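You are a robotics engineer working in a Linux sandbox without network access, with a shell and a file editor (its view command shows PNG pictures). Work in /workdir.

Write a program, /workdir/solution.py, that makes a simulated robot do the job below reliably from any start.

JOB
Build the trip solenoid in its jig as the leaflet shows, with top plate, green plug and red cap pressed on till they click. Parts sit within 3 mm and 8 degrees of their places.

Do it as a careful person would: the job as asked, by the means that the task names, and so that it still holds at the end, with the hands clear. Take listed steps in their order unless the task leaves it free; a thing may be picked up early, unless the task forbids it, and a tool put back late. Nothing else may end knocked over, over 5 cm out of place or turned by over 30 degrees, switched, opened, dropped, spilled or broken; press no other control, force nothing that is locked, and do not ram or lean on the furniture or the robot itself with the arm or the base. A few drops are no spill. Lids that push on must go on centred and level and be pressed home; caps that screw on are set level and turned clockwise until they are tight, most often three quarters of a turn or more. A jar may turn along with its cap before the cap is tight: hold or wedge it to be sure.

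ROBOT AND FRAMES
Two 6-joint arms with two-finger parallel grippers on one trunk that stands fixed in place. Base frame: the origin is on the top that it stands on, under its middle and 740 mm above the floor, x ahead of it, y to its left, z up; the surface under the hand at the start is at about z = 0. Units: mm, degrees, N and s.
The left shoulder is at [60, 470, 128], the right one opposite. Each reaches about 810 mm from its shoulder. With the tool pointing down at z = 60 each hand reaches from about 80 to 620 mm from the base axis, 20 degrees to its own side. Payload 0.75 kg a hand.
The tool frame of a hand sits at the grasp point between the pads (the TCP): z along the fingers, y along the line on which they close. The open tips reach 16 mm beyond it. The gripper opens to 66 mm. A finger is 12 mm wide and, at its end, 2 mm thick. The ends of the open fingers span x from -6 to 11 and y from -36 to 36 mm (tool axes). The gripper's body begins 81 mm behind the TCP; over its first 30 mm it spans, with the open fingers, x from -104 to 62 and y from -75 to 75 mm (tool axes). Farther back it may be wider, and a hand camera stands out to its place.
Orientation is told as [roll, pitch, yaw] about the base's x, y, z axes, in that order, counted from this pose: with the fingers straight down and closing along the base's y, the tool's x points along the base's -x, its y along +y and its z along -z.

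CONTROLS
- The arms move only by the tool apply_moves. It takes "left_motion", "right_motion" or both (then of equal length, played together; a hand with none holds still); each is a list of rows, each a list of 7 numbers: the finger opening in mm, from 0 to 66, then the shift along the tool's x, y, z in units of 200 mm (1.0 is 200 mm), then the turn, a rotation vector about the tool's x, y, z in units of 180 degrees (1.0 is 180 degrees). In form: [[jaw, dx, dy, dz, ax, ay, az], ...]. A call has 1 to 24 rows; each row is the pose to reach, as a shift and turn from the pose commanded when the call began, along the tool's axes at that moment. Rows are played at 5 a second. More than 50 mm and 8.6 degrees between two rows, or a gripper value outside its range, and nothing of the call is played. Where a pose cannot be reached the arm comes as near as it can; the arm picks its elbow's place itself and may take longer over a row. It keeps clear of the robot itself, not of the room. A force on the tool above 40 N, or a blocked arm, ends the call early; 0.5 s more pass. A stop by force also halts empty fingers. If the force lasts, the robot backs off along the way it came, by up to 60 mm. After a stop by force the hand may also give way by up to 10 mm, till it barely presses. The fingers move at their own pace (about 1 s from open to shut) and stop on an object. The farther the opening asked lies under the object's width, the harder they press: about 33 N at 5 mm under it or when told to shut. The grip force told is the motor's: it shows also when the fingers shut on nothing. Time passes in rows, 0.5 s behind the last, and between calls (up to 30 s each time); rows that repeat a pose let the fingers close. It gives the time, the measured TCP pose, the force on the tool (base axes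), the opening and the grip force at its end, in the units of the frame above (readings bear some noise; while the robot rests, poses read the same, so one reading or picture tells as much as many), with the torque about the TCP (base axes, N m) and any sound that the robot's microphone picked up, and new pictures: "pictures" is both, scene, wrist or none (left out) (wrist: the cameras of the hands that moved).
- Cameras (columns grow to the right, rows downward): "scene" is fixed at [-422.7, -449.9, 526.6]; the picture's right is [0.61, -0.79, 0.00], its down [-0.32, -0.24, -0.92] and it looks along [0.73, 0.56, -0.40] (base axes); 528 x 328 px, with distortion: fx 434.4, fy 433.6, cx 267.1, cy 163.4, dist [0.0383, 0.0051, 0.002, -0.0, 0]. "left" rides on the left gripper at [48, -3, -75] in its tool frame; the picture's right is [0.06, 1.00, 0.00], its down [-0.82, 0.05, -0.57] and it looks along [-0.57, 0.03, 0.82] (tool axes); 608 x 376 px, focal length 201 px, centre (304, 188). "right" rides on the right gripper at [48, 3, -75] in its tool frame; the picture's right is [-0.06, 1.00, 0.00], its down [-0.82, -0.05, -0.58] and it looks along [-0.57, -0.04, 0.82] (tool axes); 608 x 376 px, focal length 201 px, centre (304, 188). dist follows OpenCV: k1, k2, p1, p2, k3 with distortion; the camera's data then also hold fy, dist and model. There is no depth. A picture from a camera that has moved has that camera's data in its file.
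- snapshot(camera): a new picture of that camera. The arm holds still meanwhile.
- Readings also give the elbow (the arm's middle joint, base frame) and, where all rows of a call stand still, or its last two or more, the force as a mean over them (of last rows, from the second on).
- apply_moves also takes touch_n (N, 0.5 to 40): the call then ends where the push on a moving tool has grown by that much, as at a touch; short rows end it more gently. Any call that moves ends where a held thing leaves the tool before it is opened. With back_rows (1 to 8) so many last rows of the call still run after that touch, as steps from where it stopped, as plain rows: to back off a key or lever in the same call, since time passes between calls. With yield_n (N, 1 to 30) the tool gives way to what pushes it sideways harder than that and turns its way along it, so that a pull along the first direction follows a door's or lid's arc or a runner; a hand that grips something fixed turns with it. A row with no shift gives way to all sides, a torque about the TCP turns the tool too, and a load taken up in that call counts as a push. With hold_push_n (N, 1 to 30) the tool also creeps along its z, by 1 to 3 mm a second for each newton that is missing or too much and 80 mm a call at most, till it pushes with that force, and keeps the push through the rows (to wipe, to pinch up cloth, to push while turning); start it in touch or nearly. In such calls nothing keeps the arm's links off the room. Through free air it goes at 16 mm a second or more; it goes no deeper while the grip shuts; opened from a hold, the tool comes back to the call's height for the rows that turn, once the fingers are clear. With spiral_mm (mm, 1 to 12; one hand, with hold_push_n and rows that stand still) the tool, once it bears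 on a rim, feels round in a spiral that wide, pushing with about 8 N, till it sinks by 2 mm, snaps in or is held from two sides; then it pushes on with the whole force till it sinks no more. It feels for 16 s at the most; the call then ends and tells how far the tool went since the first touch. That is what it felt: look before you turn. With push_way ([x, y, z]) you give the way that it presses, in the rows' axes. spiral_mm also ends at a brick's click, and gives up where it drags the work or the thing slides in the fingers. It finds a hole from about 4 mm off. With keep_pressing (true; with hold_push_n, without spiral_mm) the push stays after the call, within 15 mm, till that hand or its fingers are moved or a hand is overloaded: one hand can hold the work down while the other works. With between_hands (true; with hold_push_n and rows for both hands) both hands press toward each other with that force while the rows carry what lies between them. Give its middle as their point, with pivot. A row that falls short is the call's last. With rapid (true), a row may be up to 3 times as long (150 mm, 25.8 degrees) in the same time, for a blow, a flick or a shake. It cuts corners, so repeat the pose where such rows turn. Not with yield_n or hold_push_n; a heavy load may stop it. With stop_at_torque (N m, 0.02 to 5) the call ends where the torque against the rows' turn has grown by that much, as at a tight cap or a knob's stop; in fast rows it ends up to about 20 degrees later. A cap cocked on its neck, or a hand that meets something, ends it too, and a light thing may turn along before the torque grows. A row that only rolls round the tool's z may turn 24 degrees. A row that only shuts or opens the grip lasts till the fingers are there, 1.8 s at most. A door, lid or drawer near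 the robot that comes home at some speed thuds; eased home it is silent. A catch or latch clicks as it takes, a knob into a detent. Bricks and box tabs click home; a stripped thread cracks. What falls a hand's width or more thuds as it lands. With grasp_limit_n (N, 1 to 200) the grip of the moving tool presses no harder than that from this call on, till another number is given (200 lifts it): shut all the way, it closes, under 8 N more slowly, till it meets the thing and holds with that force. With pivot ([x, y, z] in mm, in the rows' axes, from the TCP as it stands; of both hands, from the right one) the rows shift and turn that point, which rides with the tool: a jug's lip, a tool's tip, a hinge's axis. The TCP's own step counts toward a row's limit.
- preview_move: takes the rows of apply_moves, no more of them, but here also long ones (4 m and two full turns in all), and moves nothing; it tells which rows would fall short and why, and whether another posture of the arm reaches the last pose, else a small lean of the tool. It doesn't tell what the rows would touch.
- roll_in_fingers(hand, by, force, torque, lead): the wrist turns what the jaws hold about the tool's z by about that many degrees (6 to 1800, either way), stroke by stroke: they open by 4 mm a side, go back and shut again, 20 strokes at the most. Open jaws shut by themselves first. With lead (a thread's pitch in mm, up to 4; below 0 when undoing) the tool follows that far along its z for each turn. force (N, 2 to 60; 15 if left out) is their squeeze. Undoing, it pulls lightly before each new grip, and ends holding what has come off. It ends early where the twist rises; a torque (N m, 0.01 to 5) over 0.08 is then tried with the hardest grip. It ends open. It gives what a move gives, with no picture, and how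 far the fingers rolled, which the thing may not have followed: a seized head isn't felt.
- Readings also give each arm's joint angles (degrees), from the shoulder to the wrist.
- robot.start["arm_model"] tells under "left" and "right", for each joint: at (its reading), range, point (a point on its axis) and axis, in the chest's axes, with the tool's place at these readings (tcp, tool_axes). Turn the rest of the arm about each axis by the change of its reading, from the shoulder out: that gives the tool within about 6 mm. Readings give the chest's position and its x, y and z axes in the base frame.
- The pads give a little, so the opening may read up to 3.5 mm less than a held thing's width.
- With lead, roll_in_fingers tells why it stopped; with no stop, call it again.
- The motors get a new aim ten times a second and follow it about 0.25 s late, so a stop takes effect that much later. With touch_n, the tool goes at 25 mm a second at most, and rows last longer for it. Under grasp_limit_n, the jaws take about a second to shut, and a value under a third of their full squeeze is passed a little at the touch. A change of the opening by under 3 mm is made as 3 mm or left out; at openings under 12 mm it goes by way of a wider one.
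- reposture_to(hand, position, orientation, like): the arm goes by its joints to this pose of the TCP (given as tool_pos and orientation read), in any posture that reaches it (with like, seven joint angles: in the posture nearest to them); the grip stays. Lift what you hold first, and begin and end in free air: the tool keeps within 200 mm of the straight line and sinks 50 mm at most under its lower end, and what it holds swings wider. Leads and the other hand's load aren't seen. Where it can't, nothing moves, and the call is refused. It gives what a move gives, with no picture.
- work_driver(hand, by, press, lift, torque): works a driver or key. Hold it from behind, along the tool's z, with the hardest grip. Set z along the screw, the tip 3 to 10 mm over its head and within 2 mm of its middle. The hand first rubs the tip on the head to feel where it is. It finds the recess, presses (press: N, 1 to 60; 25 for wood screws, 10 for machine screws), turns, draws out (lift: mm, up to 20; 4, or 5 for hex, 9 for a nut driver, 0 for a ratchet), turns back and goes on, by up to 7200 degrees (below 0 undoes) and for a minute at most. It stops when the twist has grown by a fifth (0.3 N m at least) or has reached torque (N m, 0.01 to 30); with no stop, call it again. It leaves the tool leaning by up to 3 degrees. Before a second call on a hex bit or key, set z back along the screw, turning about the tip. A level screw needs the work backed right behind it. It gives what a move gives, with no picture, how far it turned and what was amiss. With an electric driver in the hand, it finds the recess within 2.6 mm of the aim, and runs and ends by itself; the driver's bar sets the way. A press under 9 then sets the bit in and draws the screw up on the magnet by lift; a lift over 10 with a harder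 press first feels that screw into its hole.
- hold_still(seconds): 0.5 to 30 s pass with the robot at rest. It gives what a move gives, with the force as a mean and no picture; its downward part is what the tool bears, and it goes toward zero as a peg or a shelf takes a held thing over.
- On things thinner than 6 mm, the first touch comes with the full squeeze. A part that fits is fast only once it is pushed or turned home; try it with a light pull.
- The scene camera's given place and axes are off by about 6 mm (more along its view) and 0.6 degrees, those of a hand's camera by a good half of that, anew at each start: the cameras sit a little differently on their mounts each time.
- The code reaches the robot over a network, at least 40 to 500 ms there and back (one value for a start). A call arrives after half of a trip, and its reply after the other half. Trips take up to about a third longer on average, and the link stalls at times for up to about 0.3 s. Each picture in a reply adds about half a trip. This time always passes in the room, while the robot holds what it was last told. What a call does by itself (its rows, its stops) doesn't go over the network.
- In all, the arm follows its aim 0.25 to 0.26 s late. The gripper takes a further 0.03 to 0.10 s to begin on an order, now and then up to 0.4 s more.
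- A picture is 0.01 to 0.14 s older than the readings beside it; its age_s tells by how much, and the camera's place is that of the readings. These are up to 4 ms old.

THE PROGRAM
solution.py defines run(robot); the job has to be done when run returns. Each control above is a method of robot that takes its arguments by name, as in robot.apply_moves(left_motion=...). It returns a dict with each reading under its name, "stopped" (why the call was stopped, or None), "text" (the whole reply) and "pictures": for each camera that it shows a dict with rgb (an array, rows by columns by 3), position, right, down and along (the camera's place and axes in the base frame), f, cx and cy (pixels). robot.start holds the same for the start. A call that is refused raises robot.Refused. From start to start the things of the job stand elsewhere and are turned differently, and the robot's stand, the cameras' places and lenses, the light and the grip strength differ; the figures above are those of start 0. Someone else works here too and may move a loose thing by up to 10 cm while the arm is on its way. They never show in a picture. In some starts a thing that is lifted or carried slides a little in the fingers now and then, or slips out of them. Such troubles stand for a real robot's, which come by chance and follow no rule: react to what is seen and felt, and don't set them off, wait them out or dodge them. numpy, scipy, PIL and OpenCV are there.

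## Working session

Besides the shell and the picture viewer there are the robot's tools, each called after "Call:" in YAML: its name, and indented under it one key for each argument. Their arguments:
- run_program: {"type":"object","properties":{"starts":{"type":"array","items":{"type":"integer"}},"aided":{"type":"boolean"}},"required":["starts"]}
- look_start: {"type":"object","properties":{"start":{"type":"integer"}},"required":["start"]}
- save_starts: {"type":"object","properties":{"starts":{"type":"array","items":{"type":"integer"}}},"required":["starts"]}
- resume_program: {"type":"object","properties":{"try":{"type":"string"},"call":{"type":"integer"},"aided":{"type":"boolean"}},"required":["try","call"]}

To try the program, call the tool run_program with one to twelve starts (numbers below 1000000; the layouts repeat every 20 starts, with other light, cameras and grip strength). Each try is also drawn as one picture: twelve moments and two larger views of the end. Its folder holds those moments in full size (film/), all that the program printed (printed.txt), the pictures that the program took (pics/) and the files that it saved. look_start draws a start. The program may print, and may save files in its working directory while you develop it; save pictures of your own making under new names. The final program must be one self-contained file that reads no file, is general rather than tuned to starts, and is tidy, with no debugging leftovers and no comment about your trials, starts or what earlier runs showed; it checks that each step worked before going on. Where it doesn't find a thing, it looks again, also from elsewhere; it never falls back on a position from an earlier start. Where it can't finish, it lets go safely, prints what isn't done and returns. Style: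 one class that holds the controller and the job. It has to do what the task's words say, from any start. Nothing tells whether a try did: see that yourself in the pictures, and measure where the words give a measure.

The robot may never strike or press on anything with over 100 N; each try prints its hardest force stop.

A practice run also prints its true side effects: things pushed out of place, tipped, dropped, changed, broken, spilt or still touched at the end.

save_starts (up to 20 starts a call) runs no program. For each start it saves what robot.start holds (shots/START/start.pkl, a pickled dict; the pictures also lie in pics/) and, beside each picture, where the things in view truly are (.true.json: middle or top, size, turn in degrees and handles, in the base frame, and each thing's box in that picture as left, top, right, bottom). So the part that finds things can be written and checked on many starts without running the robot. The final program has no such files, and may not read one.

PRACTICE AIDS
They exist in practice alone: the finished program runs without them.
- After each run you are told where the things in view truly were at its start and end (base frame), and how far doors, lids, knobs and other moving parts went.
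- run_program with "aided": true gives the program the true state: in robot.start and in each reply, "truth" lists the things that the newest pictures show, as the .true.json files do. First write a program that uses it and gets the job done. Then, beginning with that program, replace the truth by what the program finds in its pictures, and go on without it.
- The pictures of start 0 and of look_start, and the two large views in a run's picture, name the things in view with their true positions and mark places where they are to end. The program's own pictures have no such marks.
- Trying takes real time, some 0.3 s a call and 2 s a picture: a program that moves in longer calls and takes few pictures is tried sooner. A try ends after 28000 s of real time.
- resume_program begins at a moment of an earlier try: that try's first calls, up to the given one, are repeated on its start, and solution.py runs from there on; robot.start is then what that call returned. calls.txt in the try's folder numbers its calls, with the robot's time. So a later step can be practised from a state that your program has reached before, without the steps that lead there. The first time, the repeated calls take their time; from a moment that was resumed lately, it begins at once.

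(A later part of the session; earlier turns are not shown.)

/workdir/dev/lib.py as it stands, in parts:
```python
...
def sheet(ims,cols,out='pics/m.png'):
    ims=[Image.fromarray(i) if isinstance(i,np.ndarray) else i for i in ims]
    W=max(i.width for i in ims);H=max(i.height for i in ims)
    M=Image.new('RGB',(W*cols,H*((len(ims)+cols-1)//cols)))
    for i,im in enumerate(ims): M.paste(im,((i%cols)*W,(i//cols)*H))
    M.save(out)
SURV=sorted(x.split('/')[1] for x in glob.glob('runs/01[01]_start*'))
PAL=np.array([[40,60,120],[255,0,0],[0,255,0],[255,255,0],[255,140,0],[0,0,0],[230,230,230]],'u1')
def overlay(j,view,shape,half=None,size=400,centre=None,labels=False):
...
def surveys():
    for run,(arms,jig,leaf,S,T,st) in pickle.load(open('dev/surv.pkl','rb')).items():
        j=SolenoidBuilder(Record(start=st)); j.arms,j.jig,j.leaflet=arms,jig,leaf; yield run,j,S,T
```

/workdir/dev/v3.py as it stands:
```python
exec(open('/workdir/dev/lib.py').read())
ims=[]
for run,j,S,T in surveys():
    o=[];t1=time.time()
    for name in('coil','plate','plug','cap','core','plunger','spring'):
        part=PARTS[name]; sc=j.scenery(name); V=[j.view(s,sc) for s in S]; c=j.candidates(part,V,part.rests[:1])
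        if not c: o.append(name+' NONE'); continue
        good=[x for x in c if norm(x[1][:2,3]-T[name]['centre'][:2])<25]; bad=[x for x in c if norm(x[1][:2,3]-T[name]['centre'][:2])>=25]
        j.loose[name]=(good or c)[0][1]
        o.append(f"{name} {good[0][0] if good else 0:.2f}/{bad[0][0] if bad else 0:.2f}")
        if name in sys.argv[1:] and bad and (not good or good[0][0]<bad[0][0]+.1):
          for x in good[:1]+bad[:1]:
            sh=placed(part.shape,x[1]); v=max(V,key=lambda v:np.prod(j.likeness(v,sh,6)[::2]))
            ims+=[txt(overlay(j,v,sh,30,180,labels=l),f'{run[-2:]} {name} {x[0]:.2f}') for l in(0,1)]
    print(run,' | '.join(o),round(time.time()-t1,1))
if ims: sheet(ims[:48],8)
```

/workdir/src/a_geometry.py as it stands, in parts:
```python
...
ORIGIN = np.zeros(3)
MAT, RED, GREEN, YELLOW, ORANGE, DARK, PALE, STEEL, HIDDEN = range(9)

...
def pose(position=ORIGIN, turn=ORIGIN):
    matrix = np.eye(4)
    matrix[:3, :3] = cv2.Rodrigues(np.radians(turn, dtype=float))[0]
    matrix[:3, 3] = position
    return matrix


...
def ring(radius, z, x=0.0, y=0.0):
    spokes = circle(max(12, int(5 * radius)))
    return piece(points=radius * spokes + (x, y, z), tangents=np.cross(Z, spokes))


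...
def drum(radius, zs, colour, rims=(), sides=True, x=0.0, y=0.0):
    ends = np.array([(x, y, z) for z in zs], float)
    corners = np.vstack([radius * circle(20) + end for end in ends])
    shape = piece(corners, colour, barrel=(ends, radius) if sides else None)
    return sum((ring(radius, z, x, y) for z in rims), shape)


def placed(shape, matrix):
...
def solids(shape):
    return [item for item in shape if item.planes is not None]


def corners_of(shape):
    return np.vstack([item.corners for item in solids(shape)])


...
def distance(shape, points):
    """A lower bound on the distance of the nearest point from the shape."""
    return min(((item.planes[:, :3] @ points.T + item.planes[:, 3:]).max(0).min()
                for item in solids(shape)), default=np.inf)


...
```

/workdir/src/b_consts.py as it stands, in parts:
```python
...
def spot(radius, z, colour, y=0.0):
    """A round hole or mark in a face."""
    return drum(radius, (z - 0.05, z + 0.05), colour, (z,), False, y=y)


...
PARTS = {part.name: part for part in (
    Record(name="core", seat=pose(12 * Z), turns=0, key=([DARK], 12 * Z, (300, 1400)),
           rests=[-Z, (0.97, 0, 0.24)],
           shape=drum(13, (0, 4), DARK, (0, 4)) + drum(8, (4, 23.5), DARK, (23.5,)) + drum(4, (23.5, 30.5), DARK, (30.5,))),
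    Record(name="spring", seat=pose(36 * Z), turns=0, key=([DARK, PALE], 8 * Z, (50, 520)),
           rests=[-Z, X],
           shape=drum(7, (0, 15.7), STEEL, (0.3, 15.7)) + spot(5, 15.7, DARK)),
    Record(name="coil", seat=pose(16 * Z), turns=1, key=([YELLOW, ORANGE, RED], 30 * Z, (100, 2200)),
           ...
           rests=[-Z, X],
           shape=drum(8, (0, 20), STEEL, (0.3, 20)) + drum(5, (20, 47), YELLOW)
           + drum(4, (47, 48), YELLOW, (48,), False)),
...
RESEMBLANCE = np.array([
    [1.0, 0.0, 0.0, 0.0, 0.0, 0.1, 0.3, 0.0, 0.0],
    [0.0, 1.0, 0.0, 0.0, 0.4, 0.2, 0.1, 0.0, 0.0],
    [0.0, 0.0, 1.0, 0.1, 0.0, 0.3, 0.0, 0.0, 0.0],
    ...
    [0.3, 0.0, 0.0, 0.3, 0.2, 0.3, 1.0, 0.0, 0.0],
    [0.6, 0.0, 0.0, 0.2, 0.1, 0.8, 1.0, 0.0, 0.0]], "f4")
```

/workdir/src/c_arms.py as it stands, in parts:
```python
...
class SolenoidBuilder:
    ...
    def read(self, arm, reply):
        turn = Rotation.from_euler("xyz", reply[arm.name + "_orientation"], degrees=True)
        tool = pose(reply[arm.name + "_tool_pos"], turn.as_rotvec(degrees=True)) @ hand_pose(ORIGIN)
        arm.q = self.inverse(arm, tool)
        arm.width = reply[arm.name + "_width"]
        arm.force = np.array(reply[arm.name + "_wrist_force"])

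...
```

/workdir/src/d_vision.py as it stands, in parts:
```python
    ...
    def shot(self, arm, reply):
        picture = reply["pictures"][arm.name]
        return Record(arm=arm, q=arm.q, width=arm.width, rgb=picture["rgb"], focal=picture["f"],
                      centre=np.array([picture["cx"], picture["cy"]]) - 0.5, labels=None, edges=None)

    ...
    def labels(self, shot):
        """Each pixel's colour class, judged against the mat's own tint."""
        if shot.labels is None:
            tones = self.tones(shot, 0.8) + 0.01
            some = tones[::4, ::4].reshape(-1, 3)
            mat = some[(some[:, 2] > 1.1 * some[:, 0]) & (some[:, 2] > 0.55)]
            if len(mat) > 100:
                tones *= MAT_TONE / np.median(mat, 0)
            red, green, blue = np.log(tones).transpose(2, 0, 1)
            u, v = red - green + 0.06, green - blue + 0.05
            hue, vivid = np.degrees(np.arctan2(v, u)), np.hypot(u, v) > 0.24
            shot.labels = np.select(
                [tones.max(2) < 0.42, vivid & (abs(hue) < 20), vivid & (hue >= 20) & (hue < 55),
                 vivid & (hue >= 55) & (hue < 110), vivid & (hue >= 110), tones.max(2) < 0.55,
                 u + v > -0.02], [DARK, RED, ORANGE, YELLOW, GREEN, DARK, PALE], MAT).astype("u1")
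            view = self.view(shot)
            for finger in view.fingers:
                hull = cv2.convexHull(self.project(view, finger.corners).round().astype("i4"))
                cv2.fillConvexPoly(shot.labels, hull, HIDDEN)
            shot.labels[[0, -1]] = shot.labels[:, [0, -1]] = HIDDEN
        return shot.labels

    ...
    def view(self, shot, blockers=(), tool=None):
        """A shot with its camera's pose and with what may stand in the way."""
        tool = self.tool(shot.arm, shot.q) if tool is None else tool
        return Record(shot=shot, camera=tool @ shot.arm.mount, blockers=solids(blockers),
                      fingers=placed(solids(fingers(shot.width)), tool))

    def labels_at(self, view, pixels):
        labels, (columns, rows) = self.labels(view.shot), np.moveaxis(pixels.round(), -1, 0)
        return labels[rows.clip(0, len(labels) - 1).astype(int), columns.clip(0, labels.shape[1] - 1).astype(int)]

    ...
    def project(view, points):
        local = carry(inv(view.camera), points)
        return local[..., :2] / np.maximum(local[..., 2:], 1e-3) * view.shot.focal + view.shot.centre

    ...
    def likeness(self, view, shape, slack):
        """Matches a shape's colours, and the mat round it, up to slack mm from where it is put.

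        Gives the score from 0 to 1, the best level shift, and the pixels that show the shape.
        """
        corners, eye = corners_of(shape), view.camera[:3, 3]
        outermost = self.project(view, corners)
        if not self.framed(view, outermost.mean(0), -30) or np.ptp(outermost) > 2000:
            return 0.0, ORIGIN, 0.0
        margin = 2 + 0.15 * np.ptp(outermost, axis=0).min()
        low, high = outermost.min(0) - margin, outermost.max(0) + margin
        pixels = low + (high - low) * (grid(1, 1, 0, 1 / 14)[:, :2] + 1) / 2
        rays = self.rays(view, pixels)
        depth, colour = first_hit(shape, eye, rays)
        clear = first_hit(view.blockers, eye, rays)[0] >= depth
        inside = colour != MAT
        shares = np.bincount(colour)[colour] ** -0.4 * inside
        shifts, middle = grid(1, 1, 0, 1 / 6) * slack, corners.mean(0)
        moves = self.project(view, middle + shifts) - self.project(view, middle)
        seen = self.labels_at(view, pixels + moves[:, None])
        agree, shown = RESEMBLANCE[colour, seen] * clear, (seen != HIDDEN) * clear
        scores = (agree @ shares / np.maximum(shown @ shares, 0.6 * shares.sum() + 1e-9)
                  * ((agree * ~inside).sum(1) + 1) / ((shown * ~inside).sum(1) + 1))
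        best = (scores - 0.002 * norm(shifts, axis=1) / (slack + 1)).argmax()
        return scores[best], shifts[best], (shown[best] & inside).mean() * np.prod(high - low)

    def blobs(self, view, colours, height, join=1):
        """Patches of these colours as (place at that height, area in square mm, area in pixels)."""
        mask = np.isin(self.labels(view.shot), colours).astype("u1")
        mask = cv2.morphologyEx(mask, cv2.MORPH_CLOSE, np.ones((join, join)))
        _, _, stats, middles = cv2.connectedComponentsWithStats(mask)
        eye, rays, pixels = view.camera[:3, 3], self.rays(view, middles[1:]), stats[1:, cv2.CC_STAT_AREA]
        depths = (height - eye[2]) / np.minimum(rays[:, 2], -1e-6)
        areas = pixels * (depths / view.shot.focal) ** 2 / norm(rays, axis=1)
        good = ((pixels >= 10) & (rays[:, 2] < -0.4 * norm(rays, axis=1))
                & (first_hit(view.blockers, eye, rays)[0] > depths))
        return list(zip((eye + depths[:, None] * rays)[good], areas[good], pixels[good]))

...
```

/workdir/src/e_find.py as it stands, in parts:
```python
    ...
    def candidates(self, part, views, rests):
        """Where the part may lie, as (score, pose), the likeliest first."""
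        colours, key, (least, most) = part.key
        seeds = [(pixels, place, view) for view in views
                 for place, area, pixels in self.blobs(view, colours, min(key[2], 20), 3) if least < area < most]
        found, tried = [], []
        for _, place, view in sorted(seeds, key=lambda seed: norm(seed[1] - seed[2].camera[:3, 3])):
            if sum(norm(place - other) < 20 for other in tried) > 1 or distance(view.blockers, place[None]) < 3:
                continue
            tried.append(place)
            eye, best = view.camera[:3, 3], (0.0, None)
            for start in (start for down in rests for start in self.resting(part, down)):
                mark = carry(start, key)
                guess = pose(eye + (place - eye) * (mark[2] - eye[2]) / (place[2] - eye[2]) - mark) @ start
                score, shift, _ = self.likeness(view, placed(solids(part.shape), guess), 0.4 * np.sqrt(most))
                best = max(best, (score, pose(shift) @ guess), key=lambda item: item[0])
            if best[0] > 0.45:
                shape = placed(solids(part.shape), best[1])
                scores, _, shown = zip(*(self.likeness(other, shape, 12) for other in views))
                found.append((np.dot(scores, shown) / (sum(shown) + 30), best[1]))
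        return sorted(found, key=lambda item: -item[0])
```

View /workdir/pics/m.png

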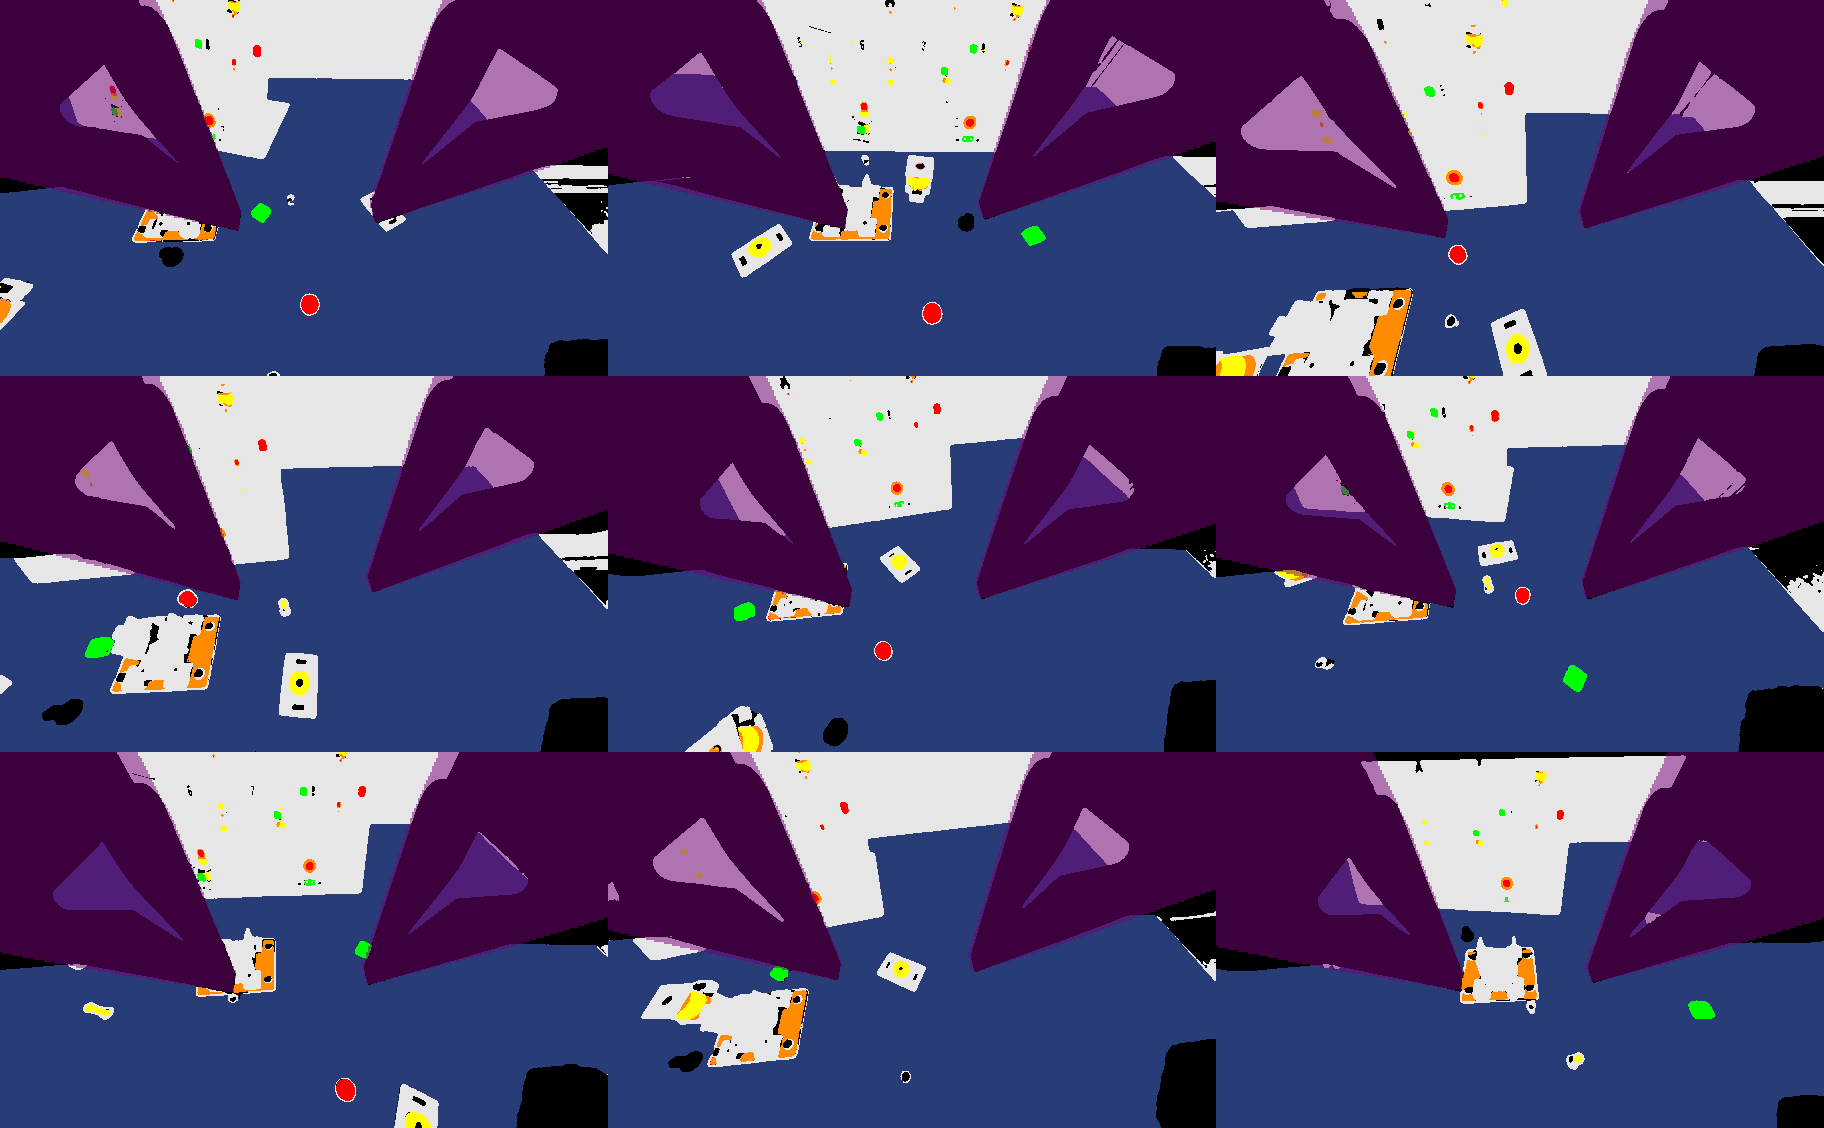

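```bash
cd /workdir; sed -i 's/\[230,230,230\]\],/[230,230,230],[128,128,128],[90,0,90]],/' dev/lib.py; rm pics/m.png; python dev/v3.py plunger spring core
```

```text
010_start0 coil 0.80/0.53 | plate 0.82/0.00 | plug 0.76/0.00 | cap 0.84/0.00 | core 0.86/0.58 | plunger 0.57/0.65 | spring 0.64/0.61 7.2
011_start21 coil 0.81/0.57 | plate 0.80/0.35 | plug 0.83/0.00 | cap 0.85/0.00 | core 0.72/0.26 | plunger 0.69/0.60 | spring 0.67/0.71 6.6
011_start22 coil 0.75/0.54 | plate 0.87/0.00 | plug 0.80/0.00 | cap 0.81/0.00 | core 0.88/0.52 | plunger 0.65/0.57 | spring 0.73/0.58 5.6
011_start24 coil 0.74/0.53 | plate 0.83/0.00 | plug 0.79/0.00 | cap 0.75/0.00 | core 0.88/0.63 | plunger 0.73/0.56 | spring 0.59/0.54 6.3
011_start27 coil 0.79/0.53 | plate 0.76/0.00 | plug 0.76/0.00 | cap 0.80/0.00 | core 0.78/0.27 | plunger 0.68/0.62 | spring 0.67/0.47 8.8
011_start29 coil 0.81/0.53 | plate 0.81/0.00 | plug 0.83/0.00 | cap 0.85/0.00 | core 0.83/0.37 | plunger 0.72/0.68 | spring 0.57/0.48 6.4
011_start32 coil 0.81/0.52 | plate 0.73/0.00 | plug 0.83/0.00 | cap 0.86/0.00 | core 0.85/0.64 | plunger 0.75/0.68 | spring 0.50/0.70 6.4
011_start33 coil 0.81/0.58 | plate 0.80/0.00 | plug 0.77/0.00 | cap 0.81/0.00 | core 0.79/0.44 | plunger 0.60/0.63 | spring 0.73/0.48 6.9
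011_start34 coil 0.81/0.56 | plate 0.79/0.00 | plug 0.80/0.00 | cap 0.79/0.00 | core 0.79/0.43 | plunger 0.66/0.72 | spring 0.00/0.51 6.0
011_start35 coil 0.85/0.54 | plate 0.85/0.00 | plug 0.80/0.00 | cap 0.82/0.00 | core 0.89/0.68 | plunger 0.68/0.56 | spring 0.65/0.58 6.2
011_start36 coil 0.84/0.53 | plate 0.80/0.00 | plug 0.81/0.00 | cap 0.76/0.00 | core 0.90/0.37 | plunger 0.67/0.61 | spring 0.65/0.61 6.7
011_start37 coil 0.79/0.53 | plate 0.85/0.00 | plug 0.69/0.00 | cap 0.76/0.00 | core 0.85/0.62 | plunger 0.68/0.51 | spring 0.76/0.66 6.7
011_start39 coil 0.85/0.53 | plate 0.78/0.00 | plug 0.85/0.00 | cap 0.82/0.00 | core 0.71/0.66 | plunger 0.66/0.58 | spring 0.74/0.56 7.3
```

View /workdir/pics/m.png

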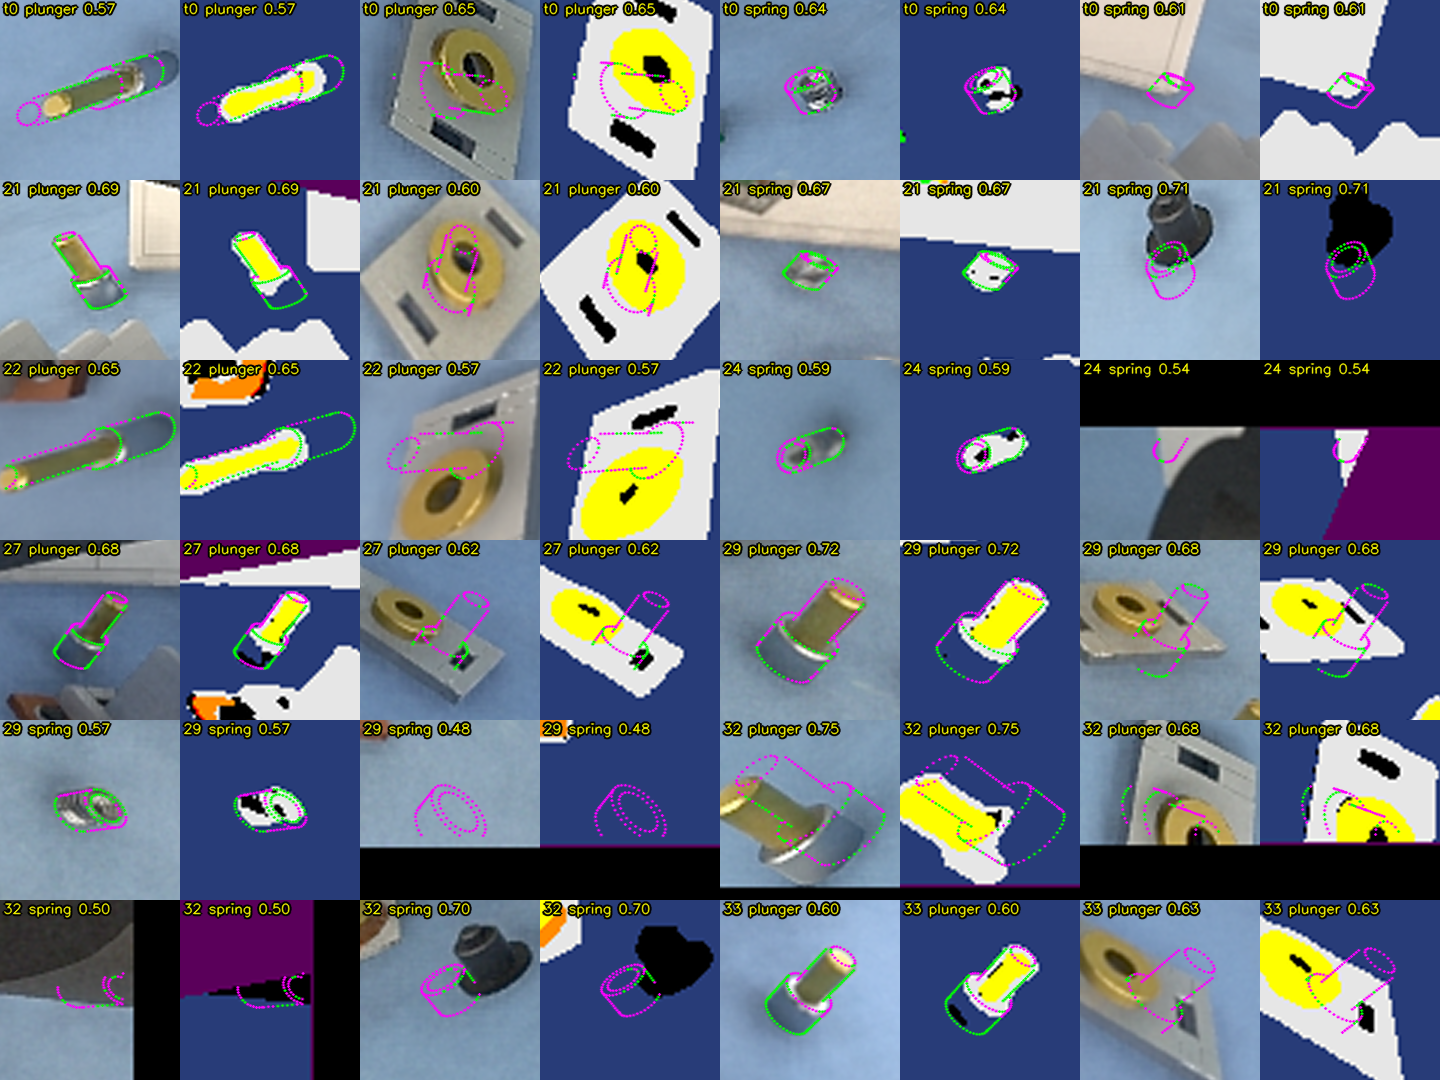

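```bash
cd /workdir; python - <<'E'
p='/workdir/src/d_vision.py'; s=open(p).read()
s=s.replace('''        shares = np.bincount(colour)[colour] ** -0.4 * inside
''','''        groups = (colour[:, None] == np.unique(colour[inside])).astype("f4")
        shares = groups.sum(0) ** 0.6 / (groups.sum(0) ** 0.6).sum()
''')
s=s.replace('''        scores = (agree @ shares / np.maximum(shown @ shares, 0.6 * shares.sum() + 1e-9)
                  * ((agree * ~inside).sum(1) + 1) / ((shown * ~inside).sum(1) + 1))
''','''        scores = (np.exp(np.log(0.05 + 0.95 * (agree @ groups + 1) / (shown @ groups + 2)) @ shares)
                  * np.minimum(1, (shown & inside).sum(1) / (0.6 * inside.sum() + 1))
                  * ((agree * ~inside).sum(1) + 1) / ((shown * ~inside).sum(1) + 2))
''')
open(p,'w').write(s)
p='/workdir/src/e_find.py'; s=open(p).read()
s=s.replace('''            if best[0] > 0.45:
                shape = placed(solids(part.shape), best[1])
''','''            shape = placed(solids(part.shape), best[1]) if best[0] > 0.35 else None
            if shape and distance(view.blockers, corners_of(shape)) > -2:
''')
open(p,'w').write(s)
p='/workdir/src/b_consts.py'; s=open(p).read()
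s=s.replace("drum(7, (0, 15.7), STEEL, (0.3, 15.7)) + spot(5, 15.7, DARK)","drum(7, (0, 15.7), STEEL, (0.3, 15.7)) + ring(5, 15.7) + ring(5, 0)")
s=s.replace("drum(8, (0, 20), STEEL,","drum(8, (0, 20), MIRROR,")
s=s.replace('''    [0.6, 0.0, 0.0, 0.2, 0.1, 0.8, 1.0, 0.0, 0.0]]''','''    [0.1, 0.0, 0.0, 0.1, 0.1, 0.9, 1.0, 0.0, 0.0],
    [0.8, 0.0, 0.0, 0.2, 0.1, 0.8, 1.0, 0.0, 0.0]]''')
s=s.replace("0.0, 0.0],\n","0.0, 0.0],\n")
open(p,'w').write(s)
p='/workdir/src/a_geometry.py'; s=open(p).read()
s=s.replace("MAT, RED, GREEN, YELLOW, ORANGE, DARK, PALE, STEEL, HIDDEN = range(9)","MAT, RED, GREEN, YELLOW, ORANGE, DARK, PALE, STEEL, MIRROR = range(9)\nHIDDEN = 7")
open(p,'w').write(s)
E
sed -i 's/, 0.0, 0.0\]\(,\|\]\)/, 0.0]\1/' src/b_consts.py; sed -i 's/\[128,128,128\],//' dev/lib.py; tail -12 src/b_consts.py; python dev/v3.py; python - <<'E'
exec(open('/workdir/dev/lib.py').read())
ims=[]
for run,j,S,T in surveys():
    if run[-2:] not in('34','32','24'): continue
    sh=placed(PARTS['spring'].shape,pose((*T['spring']['centre'][:2],0))); n=0
    for s in S[::-1]:
        v=j.view(s); c=j.project(v,np.array(T['spring']['centre']))
        if j.labels_at(v,c)!=HIDDEN and n<5: n+=1; ims+=[overlay(j,v,ring(.1,-999),24,130,c,labels=l) for l in(0,1)]
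sheet(ims,10)
E
```

```text
MAT_TONE = np.array([0.645, 0.73, 0.805], "f4")
# Rows: the colour that a surface has. Columns: the class that its pixels may be given.
RESEMBLANCE = np.array([
    [1.0, 0.0, 0.0, 0.0, 0.0, 0.1, 0.3, 0.0],
    [0.0, 1.0, 0.0, 0.0, 0.4, 0.2, 0.1, 0.0],
    [0.0, 0.0, 1.0, 0.1, 0.0, 0.3, 0.0, 0.0],
    [0.0, 0.0, 0.2, 1.0, 0.6, 0.3, 0.3, 0.0],
    [0.0, 0.9, 0.0, 0.6, 1.0, 0.8, 0.2, 0.0],
    [0.1, 0.3, 0.3, 0.1, 0.1, 1.0, 0.2, 0.0],
    [0.3, 0.0, 0.0, 0.3, 0.2, 0.3, 1.0, 0.0],
    [0.1, 0.0, 0.0, 0.1, 0.1, 0.9, 1.0, 0.0],
    [0.8, 0.0, 0.0, 0.2, 0.1, 0.8, 1.0, 0.0]], "f4")
010_start0 coil 0.74/0.46 | plate 0.81/0.00 | plug 0.71/0.00 | cap 0.83/0.00 | core 0.85/0.36 | plunger 0.62/0.65 | spring 0.66/0.65 7.1
011_start21 coil 0.79/0.50 | plate 0.79/0.00 | plug 0.76/0.00 | cap 0.85/0.00 | core 0.72/0.28 | plunger 0.74/0.59 | spring 0.79/0.70 7.0
011_start22 coil 0.71/0.54 | plate 0.85/0.00 | plug 0.79/0.00 | cap 0.81/0.00 | core 0.88/0.24 | plunger 0.69/0.58 | spring 0.73/0.56 5.7
011_start24 coil 0.72/0.53 | plate 0.82/0.30 | plug 0.76/0.00 | cap 0.75/0.00 | core 0.88/0.63 | plunger 0.78/0.60 | spring 0.59/0.58 6.2
011_start27 coil 0.76/0.54 | plate 0.74/0.26 | plug 0.69/0.00 | cap 0.61/0.00 | core 0.78/0.30 | plunger 0.72/0.61 | spring 0.74/0.23 8.1
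011_start29 coil 0.78/0.46 | plate 0.80/0.27 | plug 0.80/0.00 | cap 0.85/0.00 | core 0.83/0.37 | plunger 0.78/0.69 | spring 0.52/0.22 6.4
011_start32 coil 0.79/0.46 | plate 0.72/0.31 | plug 0.80/0.00 | cap 0.86/0.00 | core 0.85/0.29 | plunger 0.80/0.68 | spring 0.48/0.62 6.3
011_start33 coil 0.78/0.51 | plate 0.77/0.00 | plug 0.74/0.00 | cap 0.81/0.00 | core 0.80/0.30 | plunger 0.62/0.64 | spring 0.76/0.45 6.7
011_start34 coil 0.79/0.48 | plate 0.74/0.00 | plug 0.73/0.00 | cap 0.78/0.00 | core 0.80/0.43 | plunger 0.71/0.72 | spring 0.00/0.30 5.9
011_start35 coil 0.83/0.52 | plate 0.84/0.26 | plug 0.77/0.00 | cap 0.81/0.00 | core 0.89/0.67 | plunger 0.74/0.60 | spring 0.66/0.63 6.7
011_start36 coil 0.81/0.48 | plate 0.79/0.33 | plug 0.74/0.00 | cap 0.65/0.00 | core 0.90/0.37 | plunger 0.72/0.58 | spring 0.72/0.54 6.8
011_start37 coil 0.77/0.51 | plate 0.84/0.00 | plug 0.67/0.00 | cap 0.60/0.00 | core 0.85/0.62 | plunger 0.74/0.54 | spring 0.77/0.57 6.4
011_start39 coil 0.83/0.49 | plate 0.76/0.38 | plug 0.84/0.00 | cap 0.82/0.00 | core 0.72/0.65 | plunger 0.67/0.54 | spring 0.74/0.58 6.8
```

View /workdir/pics/m.png

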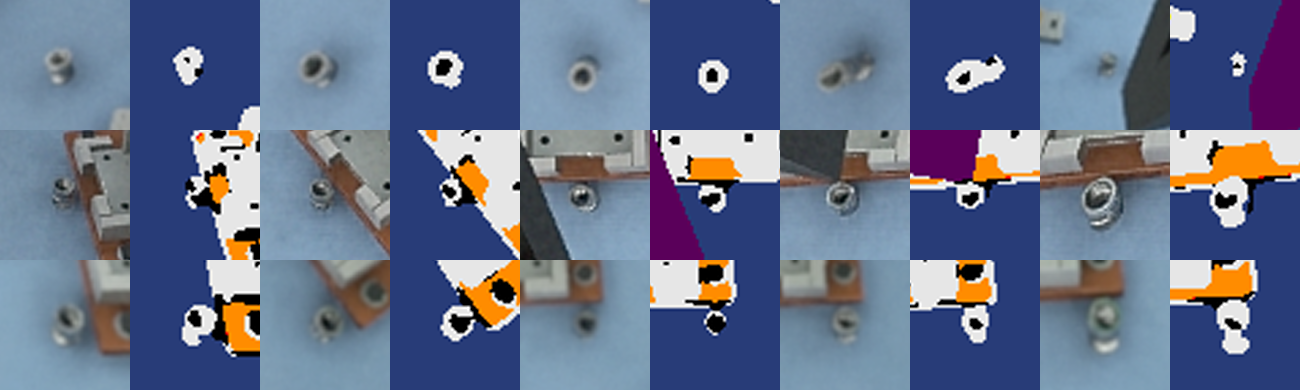

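```bash
cd /workdir; python - <<'E'
p='/workdir/src/d_vision.py'; s=open(p).read()
s=s.replace('''            view = self.view(shot)
            for finger in view.fingers:
                hull = cv2.convexHull(self.project(view, finger.corners).round().astype("i4"))
                cv2.fillConvexPoly(shot.labels, hull, HIDDEN)
''','''            view = self.view(shot)
            shot.labels[self.cover(view, view.fingers)] = HIDDEN
''')
s=s.replace('''    def labels_at(''','''    def cover(self, view, shape, margin=1):
        """The pixels that a shape covers."""
        mask = np.zeros(view.shot.rgb.shape[:2], "u1")
        for item in shape:
            pixels = self.project(view, item.corners)
            if abs(pixels).max() < 30000:
                cv2.fillConvexPoly(mask, cv2.convexHull(pixels.round().astype("i4")), 1)
        return cv2.dilate(mask, np.ones((margin, margin))) > 0

    def labels_at(''')
s=s.replace('''        mask = np.isin(self.labels(view.shot), colours).astype("u1")
        mask = cv2.morphologyEx(mask, cv2.MORPH_CLOSE, np.ones((join, join)))
''','''        mask = np.isin(self.labels(view.shot), colours) & ~self.cover(view, view.blockers, 5)
        mask = cv2.morphologyEx(mask.astype("u1"), cv2.MORPH_CLOSE, np.ones((join, join)))
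        mask = cv2.morphologyEx(mask, cv2.MORPH_OPEN, np.ones((3, 3)))
''')
open(p,'w').write(s)
p='/workdir/src/e_find.py'; s=open(p).read()
s=s.replace("if shape and distance(view.blockers, corners_of(shape)) > -2:","if shape and distance(view.blockers, np.array([item.corners.mean(0) for item in shape]) * (1, 1, 0) + 4 * Z) > 4:")
open(p,'w').write(s)
E
python dev/v3.py spring
```

```text
010_start0 coil 0.73/0.46 | plate 0.81/0.00 | plug 0.71/0.00 | cap 0.83/0.00 | core 0.85/0.35 | plunger 0.62/0.00 | spring 0.66/0.65 5.1
011_start21 coil 0.79/0.50 | plate 0.79/0.00 | plug 0.76/0.00 | cap 0.85/0.00 | core 0.73/0.28 | plunger 0.75/0.00 | spring 0.79/0.69 4.6
011_start22 coil 0.71/0.54 | plate 0.85/0.00 | plug 0.79/0.00 | cap 0.81/0.00 | core 0.88/0.36 | plunger 0.69/0.00 | spring 0.73/0.54 4.1
011_start24 coil 0.72/0.53 | plate 0.82/0.30 | plug 0.76/0.00 | cap 0.75/0.00 | core 0.88/0.64 | plunger 0.77/0.00 | spring 0.59/0.58 4.5
011_start27 coil 0.76/0.54 | plate 0.75/0.26 | plug 0.69/0.00 | cap 0.61/0.00 | core 0.78/0.37 | plunger 0.74/0.00 | spring 0.75/0.49 5.2
011_start29 coil 0.78/0.46 | plate 0.80/0.27 | plug 0.80/0.00 | cap 0.85/0.00 | core 0.83/0.38 | plunger 0.79/0.00 | spring 0.52/0.54 4.4
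011_start32 coil 0.79/0.46 | plate 0.72/0.31 | plug 0.80/0.00 | cap 0.86/0.00 | core 0.85/0.29 | plunger 0.80/0.00 | spring 0.80/0.54 4.1
011_start33 coil 0.78/0.51 | plate 0.77/0.00 | plug 0.74/0.00 | cap 0.81/0.00 | core 0.80/0.30 | plunger 0.62/0.00 | spring 0.76/0.58 4.3
011_start34 coil 0.79/0.48 | plate 0.74/0.00 | plug 0.73/0.00 | cap 0.78/0.00 | core 0.80/0.43 | plunger 0.71/0.00 | spring 0.76/0.30 3.7
011_start35 coil 0.83/0.52 | plate 0.84/0.26 | plug 0.77/0.00 | cap 0.81/0.00 | core 0.89/0.66 | plunger 0.73/0.00 | spring 0.66/0.63 4.6
011_start36 coil 0.81/0.48 | plate 0.79/0.33 | plug 0.74/0.00 | cap 0.65/0.00 | core 0.90/0.37 | plunger 0.72/0.00 | spring 0.72/0.50 4.2
011_start37 coil 0.77/0.51 | plate 0.84/0.00 | plug 0.67/0.00 | cap 0.60/0.00 | core 0.85/0.62 | plunger 0.74/0.00 | spring 0.77/0.69 4.6
011_start39 coil 0.83/0.49 | plate 0.76/0.38 | plug 0.85/0.00 | cap 0.82/0.00 | core 0.72/0.66 | plunger 0.67/0.00 | spring 0.74/0.46 4.9
```

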